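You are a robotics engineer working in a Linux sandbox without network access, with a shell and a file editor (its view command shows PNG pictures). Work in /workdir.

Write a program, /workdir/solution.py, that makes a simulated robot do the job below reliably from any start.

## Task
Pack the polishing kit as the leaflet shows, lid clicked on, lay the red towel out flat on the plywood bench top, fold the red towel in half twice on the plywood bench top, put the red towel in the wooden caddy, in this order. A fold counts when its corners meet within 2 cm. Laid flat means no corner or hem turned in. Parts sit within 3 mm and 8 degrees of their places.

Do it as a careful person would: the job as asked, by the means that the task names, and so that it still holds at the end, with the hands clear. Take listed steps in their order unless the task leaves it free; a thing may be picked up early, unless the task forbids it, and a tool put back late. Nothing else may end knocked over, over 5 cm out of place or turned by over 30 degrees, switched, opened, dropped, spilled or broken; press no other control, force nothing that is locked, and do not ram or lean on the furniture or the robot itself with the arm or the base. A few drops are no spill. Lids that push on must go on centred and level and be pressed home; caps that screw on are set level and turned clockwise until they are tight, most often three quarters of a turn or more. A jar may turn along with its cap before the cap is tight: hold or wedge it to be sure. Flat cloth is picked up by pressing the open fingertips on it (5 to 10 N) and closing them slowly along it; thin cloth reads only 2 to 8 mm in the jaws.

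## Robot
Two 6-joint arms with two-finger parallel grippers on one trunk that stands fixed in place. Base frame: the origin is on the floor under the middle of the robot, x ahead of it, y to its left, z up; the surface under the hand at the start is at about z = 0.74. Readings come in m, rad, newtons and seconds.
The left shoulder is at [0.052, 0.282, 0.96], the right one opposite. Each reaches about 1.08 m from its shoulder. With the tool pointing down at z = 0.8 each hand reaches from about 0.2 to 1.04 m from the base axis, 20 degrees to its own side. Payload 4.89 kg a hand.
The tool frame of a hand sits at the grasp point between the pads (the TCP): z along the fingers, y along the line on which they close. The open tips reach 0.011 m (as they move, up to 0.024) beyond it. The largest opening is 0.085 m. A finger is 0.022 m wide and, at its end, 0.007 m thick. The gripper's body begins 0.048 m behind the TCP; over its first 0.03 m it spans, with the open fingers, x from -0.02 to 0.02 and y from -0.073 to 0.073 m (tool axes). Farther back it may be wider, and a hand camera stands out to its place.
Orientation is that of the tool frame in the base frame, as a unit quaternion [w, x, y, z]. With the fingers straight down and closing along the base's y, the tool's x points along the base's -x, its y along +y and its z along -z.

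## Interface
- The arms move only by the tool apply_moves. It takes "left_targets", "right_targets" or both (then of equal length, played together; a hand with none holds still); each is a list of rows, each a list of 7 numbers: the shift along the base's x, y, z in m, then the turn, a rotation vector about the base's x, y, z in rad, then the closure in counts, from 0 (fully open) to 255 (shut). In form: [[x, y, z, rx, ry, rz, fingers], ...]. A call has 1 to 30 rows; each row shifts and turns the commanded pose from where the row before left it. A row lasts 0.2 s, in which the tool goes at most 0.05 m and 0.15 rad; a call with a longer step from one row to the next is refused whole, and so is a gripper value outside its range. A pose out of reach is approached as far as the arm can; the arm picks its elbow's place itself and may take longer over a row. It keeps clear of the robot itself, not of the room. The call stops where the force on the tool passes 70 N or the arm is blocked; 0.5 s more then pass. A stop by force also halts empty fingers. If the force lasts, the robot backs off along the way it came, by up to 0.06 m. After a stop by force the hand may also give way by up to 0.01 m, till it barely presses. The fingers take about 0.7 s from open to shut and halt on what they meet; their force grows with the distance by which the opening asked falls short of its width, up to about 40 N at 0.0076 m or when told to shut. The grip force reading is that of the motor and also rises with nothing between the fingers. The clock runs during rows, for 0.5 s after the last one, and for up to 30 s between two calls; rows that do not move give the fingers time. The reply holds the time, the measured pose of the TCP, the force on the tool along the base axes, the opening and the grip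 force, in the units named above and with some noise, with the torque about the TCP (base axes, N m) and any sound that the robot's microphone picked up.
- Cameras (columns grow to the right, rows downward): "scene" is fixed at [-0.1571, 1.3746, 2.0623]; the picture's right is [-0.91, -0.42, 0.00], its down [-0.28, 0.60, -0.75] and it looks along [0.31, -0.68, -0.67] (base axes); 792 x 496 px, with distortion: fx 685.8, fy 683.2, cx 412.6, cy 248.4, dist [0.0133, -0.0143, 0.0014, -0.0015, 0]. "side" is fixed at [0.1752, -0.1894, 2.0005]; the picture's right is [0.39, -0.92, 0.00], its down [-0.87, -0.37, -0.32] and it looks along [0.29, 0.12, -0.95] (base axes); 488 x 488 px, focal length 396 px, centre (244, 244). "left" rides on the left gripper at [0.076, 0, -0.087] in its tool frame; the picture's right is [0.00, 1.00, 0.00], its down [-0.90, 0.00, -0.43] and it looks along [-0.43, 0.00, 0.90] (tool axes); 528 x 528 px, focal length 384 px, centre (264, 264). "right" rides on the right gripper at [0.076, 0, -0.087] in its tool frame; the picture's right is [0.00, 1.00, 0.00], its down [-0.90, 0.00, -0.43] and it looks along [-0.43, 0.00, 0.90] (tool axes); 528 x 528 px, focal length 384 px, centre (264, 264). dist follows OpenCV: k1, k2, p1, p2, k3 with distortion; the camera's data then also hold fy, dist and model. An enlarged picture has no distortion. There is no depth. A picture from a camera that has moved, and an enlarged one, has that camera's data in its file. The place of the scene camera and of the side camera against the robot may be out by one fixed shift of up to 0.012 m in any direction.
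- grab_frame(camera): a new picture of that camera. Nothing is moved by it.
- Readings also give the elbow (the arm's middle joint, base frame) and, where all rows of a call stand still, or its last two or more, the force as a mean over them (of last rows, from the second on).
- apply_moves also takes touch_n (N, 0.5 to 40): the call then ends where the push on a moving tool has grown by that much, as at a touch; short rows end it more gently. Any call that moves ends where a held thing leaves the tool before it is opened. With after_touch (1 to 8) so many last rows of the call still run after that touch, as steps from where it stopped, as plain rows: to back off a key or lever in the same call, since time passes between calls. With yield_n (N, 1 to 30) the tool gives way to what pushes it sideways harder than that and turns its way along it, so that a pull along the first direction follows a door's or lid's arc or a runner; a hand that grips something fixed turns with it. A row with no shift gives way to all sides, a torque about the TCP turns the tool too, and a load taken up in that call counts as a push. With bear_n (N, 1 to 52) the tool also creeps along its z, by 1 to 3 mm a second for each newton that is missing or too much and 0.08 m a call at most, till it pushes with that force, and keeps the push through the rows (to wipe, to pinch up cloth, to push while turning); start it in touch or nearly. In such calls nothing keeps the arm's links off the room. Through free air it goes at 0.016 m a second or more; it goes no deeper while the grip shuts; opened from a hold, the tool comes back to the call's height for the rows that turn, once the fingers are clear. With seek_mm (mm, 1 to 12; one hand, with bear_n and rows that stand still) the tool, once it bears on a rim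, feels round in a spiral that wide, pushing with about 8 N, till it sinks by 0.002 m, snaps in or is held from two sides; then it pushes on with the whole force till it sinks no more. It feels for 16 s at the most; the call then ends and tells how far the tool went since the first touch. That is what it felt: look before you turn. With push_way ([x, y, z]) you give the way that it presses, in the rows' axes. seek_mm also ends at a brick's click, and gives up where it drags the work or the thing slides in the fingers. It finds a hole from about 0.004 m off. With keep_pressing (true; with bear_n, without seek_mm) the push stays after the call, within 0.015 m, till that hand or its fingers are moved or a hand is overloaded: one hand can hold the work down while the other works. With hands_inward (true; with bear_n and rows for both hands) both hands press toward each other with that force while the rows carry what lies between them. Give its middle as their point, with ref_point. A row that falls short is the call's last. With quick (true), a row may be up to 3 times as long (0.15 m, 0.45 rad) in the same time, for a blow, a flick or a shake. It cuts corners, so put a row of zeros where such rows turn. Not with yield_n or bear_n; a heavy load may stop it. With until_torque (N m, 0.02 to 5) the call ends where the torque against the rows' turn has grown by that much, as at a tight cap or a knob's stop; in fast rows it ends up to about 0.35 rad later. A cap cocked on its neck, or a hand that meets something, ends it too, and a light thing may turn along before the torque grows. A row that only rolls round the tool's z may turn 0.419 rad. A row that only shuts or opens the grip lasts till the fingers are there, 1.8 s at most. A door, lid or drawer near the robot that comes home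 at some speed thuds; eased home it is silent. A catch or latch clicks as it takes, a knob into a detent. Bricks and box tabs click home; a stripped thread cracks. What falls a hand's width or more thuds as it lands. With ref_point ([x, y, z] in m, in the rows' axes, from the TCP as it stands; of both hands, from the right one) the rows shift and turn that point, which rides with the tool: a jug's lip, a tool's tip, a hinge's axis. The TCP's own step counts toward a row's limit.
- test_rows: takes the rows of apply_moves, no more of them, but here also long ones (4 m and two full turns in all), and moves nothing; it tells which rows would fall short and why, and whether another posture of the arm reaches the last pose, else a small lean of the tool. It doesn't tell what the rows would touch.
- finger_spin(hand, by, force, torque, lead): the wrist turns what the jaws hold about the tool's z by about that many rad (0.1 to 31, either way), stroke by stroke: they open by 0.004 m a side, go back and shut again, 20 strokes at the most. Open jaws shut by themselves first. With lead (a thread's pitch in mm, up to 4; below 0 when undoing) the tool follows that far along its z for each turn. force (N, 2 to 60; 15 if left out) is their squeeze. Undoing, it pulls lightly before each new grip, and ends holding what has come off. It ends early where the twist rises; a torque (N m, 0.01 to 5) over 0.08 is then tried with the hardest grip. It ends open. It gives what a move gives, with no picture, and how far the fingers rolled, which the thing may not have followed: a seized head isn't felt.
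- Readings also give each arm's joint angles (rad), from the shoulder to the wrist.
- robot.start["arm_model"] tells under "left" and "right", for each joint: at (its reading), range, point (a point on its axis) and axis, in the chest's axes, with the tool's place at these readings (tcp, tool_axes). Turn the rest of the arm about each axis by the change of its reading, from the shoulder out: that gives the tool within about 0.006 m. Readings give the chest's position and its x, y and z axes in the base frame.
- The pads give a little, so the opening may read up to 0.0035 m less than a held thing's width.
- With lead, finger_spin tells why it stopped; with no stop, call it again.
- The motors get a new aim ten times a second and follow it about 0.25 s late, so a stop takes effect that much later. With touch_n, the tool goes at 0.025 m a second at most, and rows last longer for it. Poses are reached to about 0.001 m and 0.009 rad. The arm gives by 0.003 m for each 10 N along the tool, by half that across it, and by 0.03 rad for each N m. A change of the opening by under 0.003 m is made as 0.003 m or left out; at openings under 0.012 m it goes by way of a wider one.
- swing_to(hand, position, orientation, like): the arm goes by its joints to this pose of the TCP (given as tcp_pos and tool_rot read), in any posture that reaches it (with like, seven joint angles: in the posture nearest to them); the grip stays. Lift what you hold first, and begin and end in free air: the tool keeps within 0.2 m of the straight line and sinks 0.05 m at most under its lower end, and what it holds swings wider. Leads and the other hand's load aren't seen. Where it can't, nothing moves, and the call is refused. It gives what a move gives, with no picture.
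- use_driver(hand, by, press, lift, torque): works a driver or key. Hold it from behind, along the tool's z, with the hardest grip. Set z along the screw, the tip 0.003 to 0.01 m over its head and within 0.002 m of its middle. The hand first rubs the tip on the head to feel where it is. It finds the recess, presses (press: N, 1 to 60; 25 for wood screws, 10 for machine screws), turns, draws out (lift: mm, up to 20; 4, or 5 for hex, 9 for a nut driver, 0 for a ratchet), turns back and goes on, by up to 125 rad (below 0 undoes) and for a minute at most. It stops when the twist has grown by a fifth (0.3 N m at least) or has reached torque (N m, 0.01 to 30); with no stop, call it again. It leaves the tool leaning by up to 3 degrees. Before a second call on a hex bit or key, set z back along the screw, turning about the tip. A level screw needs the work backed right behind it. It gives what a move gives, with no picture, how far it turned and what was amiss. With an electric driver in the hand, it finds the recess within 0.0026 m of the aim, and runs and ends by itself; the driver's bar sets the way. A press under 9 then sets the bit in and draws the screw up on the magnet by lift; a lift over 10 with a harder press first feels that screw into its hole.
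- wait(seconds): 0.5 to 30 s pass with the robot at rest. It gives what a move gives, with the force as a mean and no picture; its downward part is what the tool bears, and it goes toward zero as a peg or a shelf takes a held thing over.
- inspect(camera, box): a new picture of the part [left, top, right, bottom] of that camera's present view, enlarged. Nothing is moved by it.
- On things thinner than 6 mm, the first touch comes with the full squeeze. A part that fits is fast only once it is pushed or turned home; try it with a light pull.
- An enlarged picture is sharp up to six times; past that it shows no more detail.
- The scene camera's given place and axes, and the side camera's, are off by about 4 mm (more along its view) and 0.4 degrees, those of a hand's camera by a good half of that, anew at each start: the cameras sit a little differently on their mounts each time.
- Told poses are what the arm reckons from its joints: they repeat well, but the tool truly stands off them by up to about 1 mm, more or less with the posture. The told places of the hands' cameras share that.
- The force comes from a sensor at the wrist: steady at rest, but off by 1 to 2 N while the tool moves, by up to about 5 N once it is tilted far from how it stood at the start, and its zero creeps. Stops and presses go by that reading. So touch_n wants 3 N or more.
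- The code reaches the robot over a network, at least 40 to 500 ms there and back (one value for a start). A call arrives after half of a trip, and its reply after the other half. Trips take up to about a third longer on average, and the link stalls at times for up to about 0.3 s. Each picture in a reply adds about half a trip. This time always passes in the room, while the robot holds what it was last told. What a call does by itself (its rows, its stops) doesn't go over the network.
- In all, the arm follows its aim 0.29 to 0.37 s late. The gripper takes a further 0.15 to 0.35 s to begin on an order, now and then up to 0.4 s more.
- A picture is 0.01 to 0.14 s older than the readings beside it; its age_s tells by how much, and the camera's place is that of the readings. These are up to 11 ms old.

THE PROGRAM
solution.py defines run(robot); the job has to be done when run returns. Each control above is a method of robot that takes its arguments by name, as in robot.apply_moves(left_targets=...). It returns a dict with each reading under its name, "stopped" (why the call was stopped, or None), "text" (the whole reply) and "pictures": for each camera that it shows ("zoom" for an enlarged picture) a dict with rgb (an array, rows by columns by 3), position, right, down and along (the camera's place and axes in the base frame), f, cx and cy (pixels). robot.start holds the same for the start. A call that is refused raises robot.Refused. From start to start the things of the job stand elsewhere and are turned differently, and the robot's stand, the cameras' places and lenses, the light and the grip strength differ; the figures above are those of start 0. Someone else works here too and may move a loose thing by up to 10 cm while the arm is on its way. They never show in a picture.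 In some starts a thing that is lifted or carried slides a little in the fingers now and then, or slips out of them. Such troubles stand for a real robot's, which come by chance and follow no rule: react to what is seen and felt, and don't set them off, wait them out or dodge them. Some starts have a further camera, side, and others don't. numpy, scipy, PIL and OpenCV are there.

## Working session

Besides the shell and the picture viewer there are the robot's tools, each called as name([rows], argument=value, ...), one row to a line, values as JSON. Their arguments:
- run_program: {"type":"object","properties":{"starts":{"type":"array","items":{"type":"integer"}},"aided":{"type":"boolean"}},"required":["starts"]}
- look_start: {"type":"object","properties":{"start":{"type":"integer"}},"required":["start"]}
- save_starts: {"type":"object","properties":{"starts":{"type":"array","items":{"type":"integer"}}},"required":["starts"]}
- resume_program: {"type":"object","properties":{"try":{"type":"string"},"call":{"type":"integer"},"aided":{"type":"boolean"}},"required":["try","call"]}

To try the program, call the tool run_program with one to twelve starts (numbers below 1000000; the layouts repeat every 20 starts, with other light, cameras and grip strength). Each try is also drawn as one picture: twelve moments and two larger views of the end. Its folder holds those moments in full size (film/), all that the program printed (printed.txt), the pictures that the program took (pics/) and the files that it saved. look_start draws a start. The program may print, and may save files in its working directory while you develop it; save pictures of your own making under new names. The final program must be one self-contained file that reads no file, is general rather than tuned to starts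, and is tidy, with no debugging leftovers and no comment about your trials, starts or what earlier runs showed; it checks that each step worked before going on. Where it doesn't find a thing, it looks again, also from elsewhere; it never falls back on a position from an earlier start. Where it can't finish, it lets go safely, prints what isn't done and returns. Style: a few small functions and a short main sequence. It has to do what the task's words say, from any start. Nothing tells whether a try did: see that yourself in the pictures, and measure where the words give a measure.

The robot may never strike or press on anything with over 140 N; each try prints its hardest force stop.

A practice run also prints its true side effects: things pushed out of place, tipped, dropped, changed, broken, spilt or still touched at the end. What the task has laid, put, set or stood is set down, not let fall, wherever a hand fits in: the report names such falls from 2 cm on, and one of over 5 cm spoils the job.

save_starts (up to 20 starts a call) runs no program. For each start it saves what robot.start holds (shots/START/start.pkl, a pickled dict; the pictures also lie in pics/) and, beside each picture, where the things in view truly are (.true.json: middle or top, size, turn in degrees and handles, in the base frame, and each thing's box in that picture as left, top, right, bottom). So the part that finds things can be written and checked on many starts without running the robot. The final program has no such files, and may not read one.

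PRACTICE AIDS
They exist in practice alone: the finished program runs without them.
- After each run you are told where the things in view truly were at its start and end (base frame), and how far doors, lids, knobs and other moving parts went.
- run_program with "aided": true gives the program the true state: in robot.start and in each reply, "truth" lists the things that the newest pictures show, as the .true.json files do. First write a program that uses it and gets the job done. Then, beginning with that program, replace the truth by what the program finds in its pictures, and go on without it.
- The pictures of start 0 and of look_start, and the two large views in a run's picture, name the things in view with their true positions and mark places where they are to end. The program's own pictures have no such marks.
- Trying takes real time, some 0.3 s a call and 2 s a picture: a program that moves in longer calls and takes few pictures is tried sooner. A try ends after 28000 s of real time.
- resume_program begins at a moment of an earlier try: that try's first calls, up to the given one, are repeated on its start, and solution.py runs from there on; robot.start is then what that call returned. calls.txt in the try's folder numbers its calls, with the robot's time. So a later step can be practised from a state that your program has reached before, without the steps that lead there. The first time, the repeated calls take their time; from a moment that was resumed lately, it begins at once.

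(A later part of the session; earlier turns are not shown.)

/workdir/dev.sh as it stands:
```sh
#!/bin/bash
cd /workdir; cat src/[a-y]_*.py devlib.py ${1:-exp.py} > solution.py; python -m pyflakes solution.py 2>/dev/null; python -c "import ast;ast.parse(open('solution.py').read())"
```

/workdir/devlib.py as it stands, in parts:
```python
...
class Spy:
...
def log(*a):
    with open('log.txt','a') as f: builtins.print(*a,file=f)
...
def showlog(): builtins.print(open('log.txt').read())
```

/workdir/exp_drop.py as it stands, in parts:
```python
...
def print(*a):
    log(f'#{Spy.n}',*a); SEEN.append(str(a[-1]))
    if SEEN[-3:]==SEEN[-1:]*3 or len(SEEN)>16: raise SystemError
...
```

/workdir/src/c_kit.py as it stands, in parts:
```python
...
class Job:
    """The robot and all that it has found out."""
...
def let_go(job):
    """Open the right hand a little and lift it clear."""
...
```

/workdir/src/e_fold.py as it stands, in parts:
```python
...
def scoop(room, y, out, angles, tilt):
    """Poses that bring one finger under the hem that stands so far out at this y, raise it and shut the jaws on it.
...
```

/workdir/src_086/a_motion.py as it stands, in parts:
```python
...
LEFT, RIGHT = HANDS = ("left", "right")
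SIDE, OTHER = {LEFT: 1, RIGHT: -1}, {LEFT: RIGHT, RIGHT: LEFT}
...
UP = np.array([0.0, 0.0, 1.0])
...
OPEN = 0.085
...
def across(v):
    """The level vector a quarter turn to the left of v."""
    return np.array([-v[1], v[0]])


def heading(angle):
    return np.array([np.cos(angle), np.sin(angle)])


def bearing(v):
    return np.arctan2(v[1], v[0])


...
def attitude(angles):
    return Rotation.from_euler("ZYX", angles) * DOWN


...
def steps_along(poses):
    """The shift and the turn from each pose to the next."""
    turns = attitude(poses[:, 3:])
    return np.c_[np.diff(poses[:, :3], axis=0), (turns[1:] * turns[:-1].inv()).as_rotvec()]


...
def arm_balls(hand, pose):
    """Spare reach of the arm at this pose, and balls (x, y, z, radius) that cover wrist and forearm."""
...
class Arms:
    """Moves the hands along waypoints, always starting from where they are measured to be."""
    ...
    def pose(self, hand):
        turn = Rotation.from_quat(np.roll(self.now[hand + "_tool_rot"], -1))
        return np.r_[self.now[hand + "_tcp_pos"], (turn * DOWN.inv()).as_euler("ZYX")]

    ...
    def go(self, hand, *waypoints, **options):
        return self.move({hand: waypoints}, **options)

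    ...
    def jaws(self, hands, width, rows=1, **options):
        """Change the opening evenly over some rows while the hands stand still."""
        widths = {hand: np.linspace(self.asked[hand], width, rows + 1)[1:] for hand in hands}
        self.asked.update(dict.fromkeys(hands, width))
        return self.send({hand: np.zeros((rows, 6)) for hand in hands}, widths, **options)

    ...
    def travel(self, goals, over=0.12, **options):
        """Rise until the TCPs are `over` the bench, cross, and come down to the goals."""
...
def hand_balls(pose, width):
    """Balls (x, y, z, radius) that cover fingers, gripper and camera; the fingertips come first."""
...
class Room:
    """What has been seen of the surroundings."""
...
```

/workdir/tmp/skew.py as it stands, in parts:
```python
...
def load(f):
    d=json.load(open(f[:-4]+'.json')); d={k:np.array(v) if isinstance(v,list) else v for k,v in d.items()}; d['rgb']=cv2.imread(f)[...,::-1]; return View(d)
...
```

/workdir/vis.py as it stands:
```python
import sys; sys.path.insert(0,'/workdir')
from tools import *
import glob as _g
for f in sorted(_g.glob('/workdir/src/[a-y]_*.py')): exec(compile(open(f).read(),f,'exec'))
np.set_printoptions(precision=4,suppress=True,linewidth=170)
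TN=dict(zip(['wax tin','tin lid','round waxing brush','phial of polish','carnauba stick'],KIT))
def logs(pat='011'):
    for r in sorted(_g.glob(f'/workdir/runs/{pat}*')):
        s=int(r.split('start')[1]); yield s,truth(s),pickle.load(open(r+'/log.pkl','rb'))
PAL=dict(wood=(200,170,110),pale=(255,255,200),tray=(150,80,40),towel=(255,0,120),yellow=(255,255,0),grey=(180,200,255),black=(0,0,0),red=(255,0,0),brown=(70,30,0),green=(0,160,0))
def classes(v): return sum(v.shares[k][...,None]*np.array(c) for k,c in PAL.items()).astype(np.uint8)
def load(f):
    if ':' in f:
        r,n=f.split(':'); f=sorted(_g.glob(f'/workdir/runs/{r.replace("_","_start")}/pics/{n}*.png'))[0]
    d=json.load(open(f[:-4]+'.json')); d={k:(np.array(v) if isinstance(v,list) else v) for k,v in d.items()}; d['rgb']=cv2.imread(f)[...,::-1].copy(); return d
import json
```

resume_program(try="091_start115", call=160, aided=true)

```text
start 115: the program ran to its end; ended at 326 s after 12 calls; force stops 0; side effects: none; picture: runs/092_start115/film.png
truly, at the start (base frame, m): wooden caddy middle [0.723, -0.358, 0.755], turned -103.0 degrees; wax tin middle [0.846, -0.157, 0.755], turned 164.0 degrees; round waxing brush middle [0.76, -0.032, 0.776], turned 125.0 degrees; phial of polish middle [0.642, -0.089, 0.776], turned 41.0 degrees; carnauba stick middle [0.584, -0.157, 0.765], turned 52.0 degrees; tin lid middle [0.749, -0.114, 0.745], turned -14.0 degrees; red towel middle [0.735, 0.186, 0.744], its own corners [[0.7, 0.151, 0.742], [0.624, -0.017, 0.741], [0.728, 0.227, 0.742], [0.857, 0.381, 0.741]], 68% lying open; plywood bench top top [0.84, -0.035, 0.74], turned -90.0 degrees; wooden caddy top [0.687, -0.35, 0.745], turned -103.0 degrees
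truly, at the end (base frame, m): wooden caddy middle [0.723, -0.358, 0.755], turned -103.0 degrees; wax tin middle [0.85, -0.308, 0.767], turned 165.0 degrees; round waxing brush middle [0.836, -0.37, 0.788], turned -166.0 degrees; phial of polish middle [0.823, -0.424, 0.788], turned 112.0 degrees; carnauba stick middle [0.733, -0.143, 0.765], turned 74.0 degrees; tin lid middle [0.85, -0.308, 0.779], turned -59.0 degrees; red towel middle [0.735, 0.186, 0.744], its own corners [[0.7, 0.151, 0.742], [0.624, -0.017, 0.741], [0.728, 0.227, 0.742], [0.857, 0.381, 0.741]], 68% lying open; plywood bench top top [0.84, -0.035, 0.74], turned -90.0 degrees; wooden caddy top [0.687, -0.35, 0.745], turned -103.0 degrees; leaflet middle [1.059, -0.222, 0.873], turned -86.0 degrees
start [ 0.721 -0.127  0.774  2.192  1.072 -0.004] [ 0.524  1.016  0.     1.473  2.67   2.632 -1.775] None [] 315.1
raised [ 0.721 -0.127  0.865  2.19   1.07  -0.004] [ 0.524  0.853  0.     1.497  2.532  2.632 -1.777] None [] 318.3
every row is in reach
step [ 0.719 -0.13   0.871  2.174  1.051  0.006] [ 0.52   0.834  0.     1.489  2.456  2.618 -1.726] None [] 319.4
step [ 0.718 -0.134  0.876  2.127  1.039  0.003] [ 0.515  0.82   0.     1.47   2.356  2.608 -1.649] None [] 320.3
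step [ 0.717 -0.136  0.883  2.094  1.011 -0.003] [ 0.508  0.798  0.     1.457  2.288  2.581 -1.607] None [] 321.2
step [ 0.714 -0.139  0.888  2.058  0.993 -0.012] [ 0.503  0.784  0.     1.449  2.232  2.564 -1.562] None [] 322.1
step [ 0.715 -0.142  0.894  2.03   0.974 -0.003] [ 0.494  0.775  0.     1.421  2.147  2.543 -1.511] None [] 323.1
step [ 0.712 -0.145  0.899  2.001  0.96  -0.001] [ 0.489  0.761  0.     1.412  2.091  2.527 -1.47 ] None [] 324.0
step [ 0.711 -0.148  0.905  1.956  0.937 -0.011] [ 0.482  0.75   0.     1.389  2.025  2.503 -1.422] None [] 324.9
step [ 0.71  -0.151  0.91   1.942  0.918  0.006] [ 0.475  0.742  0.     1.368  1.965  2.482 -1.393] None [] 325.8
```

```bash
cd /workdir && cat > exp_r.py <<'E'
def begin(job): pass
def run(robot):
    job=Job(Spy(robot)); job.robot.start=job.robot.wait(seconds=0.5); arms=job.arms=Arms(job.robot)
    def J(t): log(t,arms.pose(RIGHT).round(3),np.array(arms.now['right_joint angles']),arms.now['stopped'],[l[:200] for l in arms.now['text'].splitlines() if 'short' in l],round(arms.now['time'],1))
    let_go(job); J('raised')
    for yaw in (0,0.15,0.3):
        goal=np.array([0.49+0.15,-0.3,1.2,yaw,-0.05,0]); p=arms.pose(RIGHT)
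        st=steps_along(np.linspace(p,goal,23)); log(st[0],job.robot.test_rows(right_targets=np.c_[st,np.zeros(len(st))].tolist())['text'])
    for q in np.linspace(p,goal,23)[1:3]:
        arms.go(RIGHT,q,width=OPEN); J('step')
        if arms.now['stopped']: break
    showlog()
E
./dev.sh exp_r.py; python - <<'E'
import json,glob
for f in sorted(glob.glob('/workdir/runs/091_start115/pics/*right.json')):
    n=int(f.split('/')[-1][:3])
    if 168<n<200:
        d=json.load(open(f)); print(n,[round(x,3) for x in d['position']],[round(x,2) for x in d['along']],[round(x,2) for x in d['right']])
E
```

```text
169 [0.557, -0.306, 0.866] [0.6, -0.0, -0.8] [-0.0, 1.0, -0.0]
177 [0.566, -0.323, 1.283] [0.45, 0.14, -0.88] [-0.3, 0.95, -0.0]
179 [0.634, -0.4, 0.915] [0.79, -0.2, -0.58] [0.24, 0.97, -0.0]
181 [0.634, -0.398, 0.874] [0.79, -0.19, -0.59] [0.24, 0.97, -0.0]
199 [0.794, -0.135, 0.88] [0.52, -0.7, -0.49] [-0.83, -0.27, -0.49]
```

resume_program(try="091_start115", call=160, aided=true)

```text
start 115: the program ran to its end; ended at 321 s after 8 calls; force stops 0; side effects: none; picture: runs/093_start115/film.png
truly, at the start (base frame, m): wooden caddy middle [0.723, -0.358, 0.755], turned -103.0 degrees; wax tin middle [0.846, -0.157, 0.755], turned 164.0 degrees; round waxing brush middle [0.76, -0.032, 0.776], turned 125.0 degrees; phial of polish middle [0.642, -0.089, 0.776], turned 41.0 degrees; carnauba stick middle [0.584, -0.157, 0.765], turned 52.0 degrees; tin lid middle [0.749, -0.114, 0.745], turned -14.0 degrees; red towel middle [0.735, 0.186, 0.744], its own corners [[0.7, 0.151, 0.742], [0.624, -0.017, 0.741], [0.728, 0.227, 0.742], [0.857, 0.381, 0.741]], 68% lying open; plywood bench top top [0.84, -0.035, 0.74], turned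 -90.0 degrees; wooden caddy top [0.687, -0.35, 0.745], turned -103.0 degrees
truly, at the end (base frame, m): wooden caddy middle [0.723, -0.358, 0.755], turned -103.0 degrees; wax tin middle [0.85, -0.308, 0.767], turned 165.0 degrees; round waxing brush middle [0.836, -0.37, 0.788], turned -166.0 degrees; phial of polish middle [0.823, -0.424, 0.788], turned 112.0 degrees; carnauba stick middle [0.733, -0.143, 0.765], turned 74.0 degrees; tin lid middle [0.85, -0.308, 0.779], turned -59.0 degrees; red towel middle [0.735, 0.186, 0.744], its own corners [[0.7, 0.151, 0.742], [0.624, -0.017, 0.741], [0.728, 0.227, 0.742], [0.857, 0.381, 0.741]], 68% lying open; plywood bench top top [0.84, -0.035, 0.74], turned -90.0 degrees; wooden caddy top [0.687, -0.35, 0.745], turned -103.0 degrees; leaflet middle [1.059, -0.222, 0.873], turned -86.0 degrees
raised [ 0.721 -0.127  0.865  2.19   1.07  -0.004] [ 0.524  0.853  0.     1.497  2.532  2.632 -1.777] None [] 318.3
[-0.0037 -0.0078  0.0152  0.0429  0.0275 -0.0997] every row is in reach
[-0.0037 -0.0078  0.0152  0.0428  0.0277 -0.0929] every row is in reach
[-0.0037 -0.0078  0.0152  0.0427  0.0278 -0.0861] every row is in reach
step [ 0.717 -0.134  0.881  2.119  1.025  0.008] [ 0.511  0.808  0.     1.463  2.318  2.594 -1.632] None [] 320.2
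step [ 0.713 -0.143  0.895  2.015  0.963 -0.006] [ 0.492  0.766  0.     1.421  2.128  2.532 -1.496] None [] 321.3
```

```bash
cd /workdir && cat > exp_r.py <<'E'
def begin(job): pass
def run(robot):
    job=Job(Spy(robot)); job.robot.start=job.robot.wait(seconds=0.5); arms=job.arms=Arms(job.robot)
    def J(t): log(t,arms.pose(RIGHT).round(3),np.array(arms.now['right_joint angles']),arms.now['stopped'],[l[:200] for l in arms.now['text'].splitlines() if 'short' in l],round(arms.now['time'],1))
    let_go(job); J('raised')
    arms.travel({RIGHT:(0.49+0.15,-0.3,1.2,0.3,-0.05,0)}, 0.125, rest=2, width=OPEN); J('travel')
    showlog()
E
./dev.sh exp_r.py; ls runs/091_start115/ runs/091_start115/film
```

```text
runs/091_start115/:
calls.txt
film
film.png
log.txt
pics
printed.txt
solution.py

runs/091_start115/film:
00_0s.png
01_25s.png
02_51s.png
03_72s.png
04_96s.png
05_123s.png
06_174s.png
07_221s.png
08_280s.png
09_349s.png
10_432s.png
11_516s.png
```

resume_program(try="091_start115", call=160, aided=true)

```text
start 115: the program ran to its end; ended at 321 s after 4 calls; force stops 1, the hardest at 280 N; side effects: pressed on wax bench with the arm or base; picture: runs/094_start115/film.png
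truly, at the start (base frame, m): wooden caddy middle [0.723, -0.358, 0.755], turned -103.0 degrees; wax tin middle [0.846, -0.157, 0.755], turned 164.0 degrees; round waxing brush middle [0.76, -0.032, 0.776], turned 125.0 degrees; phial of polish middle [0.642, -0.089, 0.776], turned 41.0 degrees; carnauba stick middle [0.584, -0.157, 0.765], turned 52.0 degrees; tin lid middle [0.749, -0.114, 0.745], turned -14.0 degrees; red towel middle [0.735, 0.186, 0.744], its own corners [[0.7, 0.151, 0.742], [0.624, -0.017, 0.741], [0.728, 0.227, 0.742], [0.857, 0.381, 0.741]], 68% lying open; plywood bench top top [0.84, -0.035, 0.74], turned -90.0 degrees; wooden caddy top [0.687, -0.35, 0.745], turned -103.0 degrees
truly, at the end (base frame, m): wooden caddy middle [0.723, -0.358, 0.755], turned -103.0 degrees; wax tin middle [0.85, -0.308, 0.767], turned 165.0 degrees; round waxing brush middle [0.836, -0.37, 0.788], turned -166.0 degrees; phial of polish middle [0.823, -0.424, 0.788], turned 112.0 degrees; carnauba stick middle [0.799, -0.151, 0.751], turned 19.0 degrees; tin lid middle [0.85, -0.308, 0.779], turned -59.0 degrees; red towel middle [0.735, 0.186, 0.744], its own corners [[0.7, 0.151, 0.742], [0.624, -0.017, 0.741], [0.728, 0.227, 0.742], [0.857, 0.381, 0.741]], 68% lying open; plywood bench top top [0.84, -0.035, 0.74], turned -90.0 degrees; wooden caddy top [0.687, -0.35, 0.745], turned -103.0 degrees; leaflet middle [1.059, -0.222, 0.873], turned -86.0 degrees
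raised [ 0.721 -0.127  0.865  2.19   1.07  -0.004] [ 0.524  0.853  0.     1.497  2.532  2.632 -1.777] None [] 318.3
#4 ! apply_moves stopped in row 1 (right hand): the force on the tool passed its limit at 280 N (the readings are from after the stop); the commanded pose is now the measured one []
#4 travel []
travel [ 0.81  -0.126  0.814  0.721  0.857 -1.359] [ 0.506  1.267  0.     1.072  2.719  2.993 -1.248] stopped in row 1 (right hand): the force on the tool passed its limit at 280 N (the readings are from after the stop); the commanded pose is now the measured one [] 320.5
```

```bash
cd /workdir && cat > exp_r.py <<'E'
def begin(job): pass
def run(robot):
    job=Job(Spy(robot)); job.robot.start=job.robot.wait(seconds=0.5); arms=job.arms=Arms(job.robot)
    def J(t): log(t,arms.pose(RIGHT).round(3),np.array(arms.now['right_joint angles']),arms.now['stopped'],[l[:200] for l in arms.now['text'].splitlines() if 'short' in l],round(arms.now['time'],1))
    let_go(job); J('raised')
    send=arms.send
    def spy(steps,widths,**o):
        rows=np.c_[steps[RIGHT],np.interp(widths[RIGHT], (0, OPEN), (255, 0))]; log(len(rows),rows[:3],rows[-4:]); log(job.robot.test_rows(right_targets=rows.tolist())['text']); return True
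    arms.send=spy
    arms.travel({RIGHT:(0.49+0.15,-0.3,1.2,0.3,-0.05,0)}, 0.125, rest=2, width=OPEN)
    arms.send=send
    arms.jaws([RIGHT],OPEN); J('opened')
    arms.go(RIGHT,(0.49+0.15,-0.3,1.2,0.3,-0.05,0), rest=2, width=OPEN); J('go')
    showlog()
E
./dev.sh exp_r.py
```

```text
(no output)
```

resume_program(try="091_start115", call=160, aided=true)

```text
start 115: the program ran to its end; ended at 321 s after 6 calls; force stops 1, the hardest at 203 N; side effects: pressed on wax bench with the arm or base; picture: runs/095_start115/film.png
truly, at the start (base frame, m): wooden caddy middle [0.723, -0.358, 0.755], turned -103.0 degrees; wax tin middle [0.846, -0.157, 0.755], turned 164.0 degrees; round waxing brush middle [0.76, -0.032, 0.776], turned 125.0 degrees; phial of polish middle [0.642, -0.089, 0.776], turned 41.0 degrees; carnauba stick middle [0.584, -0.157, 0.765], turned 52.0 degrees; tin lid middle [0.749, -0.114, 0.745], turned -14.0 degrees; red towel middle [0.735, 0.186, 0.744], its own corners [[0.7, 0.151, 0.742], [0.624, -0.017, 0.741], [0.728, 0.227, 0.742], [0.857, 0.381, 0.741]], 68% lying open; plywood bench top top [0.84, -0.035, 0.74], turned -90.0 degrees; wooden caddy top [0.687, -0.35, 0.745], turned -103.0 degrees
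truly, at the end (base frame, m): wooden caddy middle [0.723, -0.358, 0.755], turned -103.0 degrees; wax tin middle [0.85, -0.308, 0.767], turned 165.0 degrees; round waxing brush middle [0.836, -0.37, 0.788], turned -166.0 degrees; phial of polish middle [0.823, -0.424, 0.788], turned 112.0 degrees; carnauba stick middle [0.91, -0.237, 0.751], turned 98.0 degrees; tin lid middle [0.85, -0.308, 0.779], turned -59.0 degrees; red towel middle [0.735, 0.186, 0.744], its own corners [[0.7, 0.151, 0.742], [0.624, -0.016, 0.741], [0.728, 0.227, 0.742], [0.857, 0.381, 0.741]], 68% lying open; plywood bench top top [0.84, -0.035, 0.74], turned -90.0 degrees; wooden caddy top [0.687, -0.35, 0.745], turned -103.0 degrees; leaflet middle [1.059, -0.222, 0.873], turned -86.0 degrees
raised [ 0.721 -0.127  0.865  2.19   1.07  -0.004] [ 0.524  0.853  0.     1.497  2.532  2.632 -1.777] None [] 318.3
26 [[ 0.      0.      0.      0.      0.      0.      0.    ]
 [-0.0037 -0.0078  0.0152  0.0427  0.0278 -0.0861  0.    ]
 [-0.0037 -0.0078  0.0152  0.0449  0.0241 -0.086   0.    ]] [[-0.0037 -0.0078  0.0152  0.0173 -0.0479 -0.0859  0.    ]
 [ 0.      0.      0.     -0.      0.     -0.      0.    ]
 [ 0.      0.      0.      0.      0.      0.      0.    ]
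 [ 0.      0.      0.      0.      0.      0.      0.    ]]
every row is in reach
#4 travel []
#5 ! apply_moves stopped in row 1 (right hand): the force on the tool passed its limit at 203 N (the readings are from after the stop); the commanded pose is now the measured one []
opened [ 0.836 -0.09   0.862  0.645  0.226 -1.489] [ 0.524  1.464  0.     0.667  3.012  3.007 -1.119] stopped in row 1 (right hand): the force on the tool passed its limit at 203 N (the readings are from after the stop); the commanded pose is now the measured one [] 320.6
#6 ! apply_moves stopped in row 1 (right hand): the arm was blocked (forearm on something outside); the commanded pose is now the measured one []
go [ 0.853 -0.095  0.842  0.621  0.218 -1.463] [ 0.513  1.438  0.     0.703  2.824  3.007 -0.908] stopped in row 1 (right hand): the arm was blocked (forearm on something outside); the commanded pose is now the measured one [] 321.4
```

```bash
cd /workdir && cat > tmp/t5.py <<'E'
from vis import *
def selfgap(hand,pose,w=OPEN):
    a=hand_balls(pose,w); b=arm_balls(hand,pose)[1][2:]
    d=np.linalg.norm(a[:,None,:3]-b[:,:3],axis=2)-a[:,None,3]-b[:,3]
    along=attitude(pose[3:]).apply(UP); sh=np.array([0.06,0.42*SIDE[hand],0.96]); sp=pose[:3]-0.242*along-sh
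    sw=bearing(sp)+SIDE[hand]*np.arcsin(min(1,0.134/np.hypot(*sp[:2])))
    return d.min(),np.unravel_index(d.argmin(),d.shape),along[:2]@across(heading(sw))*SIDE[hand]
for p in ([0.721,-0.127,0.865,2.19,1.07,0],[0.717,-0.134,0.881,2.119,1.025,0.008],[0.721,-0.127,0.774,2.192,1.072,0]):
    p=np.array(p); print('crash',selfgap(RIGHT,p),selfgap(RIGHT,p,0.03))
for front,tilt in [(0.34,0.7),(0.44,0.8),(0.44,0.9),(0.49,1.0),(0.54,1.0)]:
    room=Room(front=front)
    for name,hand,y,ang in [('f1',RIGHT,-0.10,(np.pi/2,0)),('f1',LEFT,0.18,(-np.pi/2,0)),('f2',RIGHT,-0.02,(np.pi/2,-0.3)),('f2',LEFT,0.10,(-np.pi/2,-0.3)),('st',RIGHT,0.04,(np.pi/2,0.4)),('st',RIGHT,0.04,(np.pi/2,-0.4)),('st',RIGHT,0.04,(-np.pi/2,0.4)),('st',RIGHT,0.04,(-np.pi/2,-0.4))]:
        g=[selfgap(hand,p) for p in scoop(room,y,0.025,ang,tilt)]
        m=min(g,key=lambda t:t[0]); print(front,tilt,name,hand,np.round(ang,1),'gap %.3f'%m[0],[int(i) for i in m[1]],'side %.2f'%max(t[2] for t in g))
E
./py tmp/t5.py; grep -h " fold \| stow " runs/091*/log.txt | cut -d' ' -f2- | sort | uniq -c
```

```text
crash (np.float64(0.00953615902456384), (np.int64(9), np.int64(0)), np.float64(0.8732612779399203)) (np.float64(0.00953615902456384), (np.int64(9), np.int64(0)), np.float64(0.8732612779399203))
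crash (np.float64(0.016040737699307805), (np.int64(12), np.int64(0)), np.float64(0.854423286423804)) (np.float64(0.016040737699307805), (np.int64(12), np.int64(0)), np.float64(0.854423286423804))
crash (np.float64(0.009214569987579552), (np.int64(9), np.int64(0)), np.float64(0.8740705505063006)) (np.float64(0.009214569987579552), (np.int64(9), np.int64(0)), np.float64(0.8740705505063006))
0.34 0.7 f1 right [1.6 0. ] gap 0.016 [12, 0] side 0.48
0.34 0.7 f1 left [-1.6  0. ] gap 0.032 [12, 0] side 0.38
0.34 0.7 f2 right [ 1.6 -0.3] gap 0.048 [12, 0] side 0.25
0.34 0.7 f2 left [-1.6 -0.3] gap 0.068 [12, 0] side 0.11
0.34 0.7 st right [1.6 0.4] gap -0.001 [12, 0] side 0.71
0.34 0.7 st right [ 1.6 -0.4] gap 0.053 [12, 0] side 0.21
0.34 0.7 st right [-1.6  0.4] gap 0.093 [11, 0] side 0.21
0.34 0.7 st right [-1.6 -0.4] gap 0.041 [11, 0] side 0.71
0.44 0.8 f1 right [1.6 0. ] gap 0.022 [12, 0] side 0.45
0.44 0.8 f1 left [-1.6  0. ] gap 0.044 [12, 0] side 0.32
0.44 0.8 f2 right [ 1.6 -0.3] gap 0.058 [12, 0] side 0.19
0.44 0.8 f2 left [-1.6 -0.3] gap 0.080 [12, 0] side 0.03
0.44 0.8 st right [1.6 0.4] gap -0.023 [12, 0] side 0.77
0.44 0.8 st right [ 1.6 -0.4] gap 0.063 [12, 0] side 0.15
0.44 0.8 st right [-1.6  0.4] gap 0.099 [11, 0] side 0.15
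0.44 0.8 st right [-1.6 -0.4] gap 0.034 [11, 0] side 0.77
0.44 0.9 f1 right [1.6 0. ] gap 0.014 [12, 0] side 0.51
0.44 0.9 f1 left [-1.6  0. ] gap 0.038 [12, 0] side 0.37
0.44 0.9 f2 right [ 1.6 -0.3] gap 0.050 [12, 0] side 0.25
0.44 0.9 f2 left [-1.6 -0.3] gap 0.074 [12, 0] side 0.08
0.44 0.9 st right [1.6 0.4] gap -0.033 [12, 0] side 0.82
0.44 0.9 st right [ 1.6 -0.4] gap 0.054 [12, 0] side 0.21
0.44 0.9 st right [-1.6  0.4] gap 0.093 [11, 0] side 0.21
0.44 0.9 st right [-1.6 -0.4] gap 0.027 [11, 0] side 0.82
0.49 1.0 f1 right [1.6 0. ] gap 0.017 [12, 0] side 0.51
0.49 1.0 f1 left [-1.6  0. ] gap 0.043 [12, 0] side 0.35
0.49 1.0 f2 right [ 1.6 -0.3] gap 0.053 [12, 0] side 0.24
0.49 1.0 f2 left [-1.6 -0.3] gap 0.078 [12, 0] side 0.07
0.49 1.0 st right [1.6 0.4] gap -0.045 [12, 0] side 0.86
0.49 1.0 st right [ 1.6 -0.4] gap 0.058 [12, 0] side 0.20
0.49 1.0 st right [-1.6  0.4] gap 0.094 [11, 0] side 0.20
0.49 1.0 st right [-1.6 -0.4] gap 0.021 [11, 0] side 0.86
0.54 1.0 f1 right [1.6 0. ] gap 0.026 [12, 0] side 0.45
0.54 1.0 f1 left [-1.6  0. ] gap 0.051 [12, 0] side 0.30
0.54 1.0 f2 right [ 1.6 -0.3] gap 0.062 [12, 0] side 0.18
0.54 1.0 f2 left [-1.6 -0.3] gap 0.086 [12, 0] side 0.01
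0.54 1.0 st right [1.6 0.4] gap -0.045 [12, 0] side 0.85
0.54 1.0 st right [ 1.6 -0.4] gap 0.066 [12, 0] side 0.14
0.54 1.0 st right [-1.6  0.4] gap 0.100 [11, 0] side 0.14
0.54 1.0 st right [-1.6 -0.4] gap 0.022 [11, 0] side 0.85
      1 Stopped: the wax stick is not in its place. Not done: pack the kit; lay the towel flat; fold the towel twice; put the towel in the caddy
      2 fold -0.300 0.600 (-0.3, -0.3)
      2 fold -0.300 0.700 (-0.3, -0.3)
      2 fold -0.300 0.700 (0, 0)
      2 fold -0.300 0.700 (0.3, 0)
      4 fold -0.300 0.900 (0, 0)
      7 fold -0.300 1.000 (-0.3, -0.3)
      3 fold -0.300 1.000 (0, 0)
      1 stow -0.002 [-0.66 -0.75] [-0.72  0.   -0.3 ] 1.000
      1 stow -0.003 [-0.83 -0.55] [-1.05 -0.4   0.16] 1.000
      1 stow -0.003 [-0.9  -0.43] [-1.19 -0.4   0.16] 1.000
      1 stow -0.006 [ 0.8 -0.6] [ 0.86  0.4  -0.16] 1.000
      1 stow 0.001 [-0.83  0.55] [ 0.92  0.4  -0.16] 1.000
      1 stow 0.001 [-0.93  0.38] [ 1.12  0.4  -0.16] 1.000
      1 stow 0.002 [-0.73 -0.68] [-0.85 -0.2   0.15] 0.800
      1 stow 0.004 [-0.74 -0.67] [-0.84  0.   -0.15] 1.000
      1 stow 0.006 [0.77 0.63] [-0.86 -0.2  -0.15] 0.700
      1 stow 0.010 [0.73 0.68] [-0.82  0.   -0.3 ] 0.900
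      1 stow 0.010 [0.95 0.32] [-1.25  0.   -0.3 ] 0.800
```

```bash
cd /workdir; ls; wc -l src/*
```

```text
dev.sh
devlib.py
exp.py
exp2.py
exp3.py
exp_drop.py
exp_fold.py
exp_light.py
exp_pinch.py
exp_r.py
exp_stow.py
final.sh
grid.py
lib0.py
pick.py
pics
py
runs
sh_log.py
sheet.py
sheets.py
shots
solution.py
src
src_083
src_086
start0
tmp
tools.py
vis.py
  289 src/a_motion.py
  245 src/b_vision.py
  454 src/c_kit.py
  262 src/d_towel.py
  265 src/e_fold.py
   56 src/f_main.py
 1571 total
```

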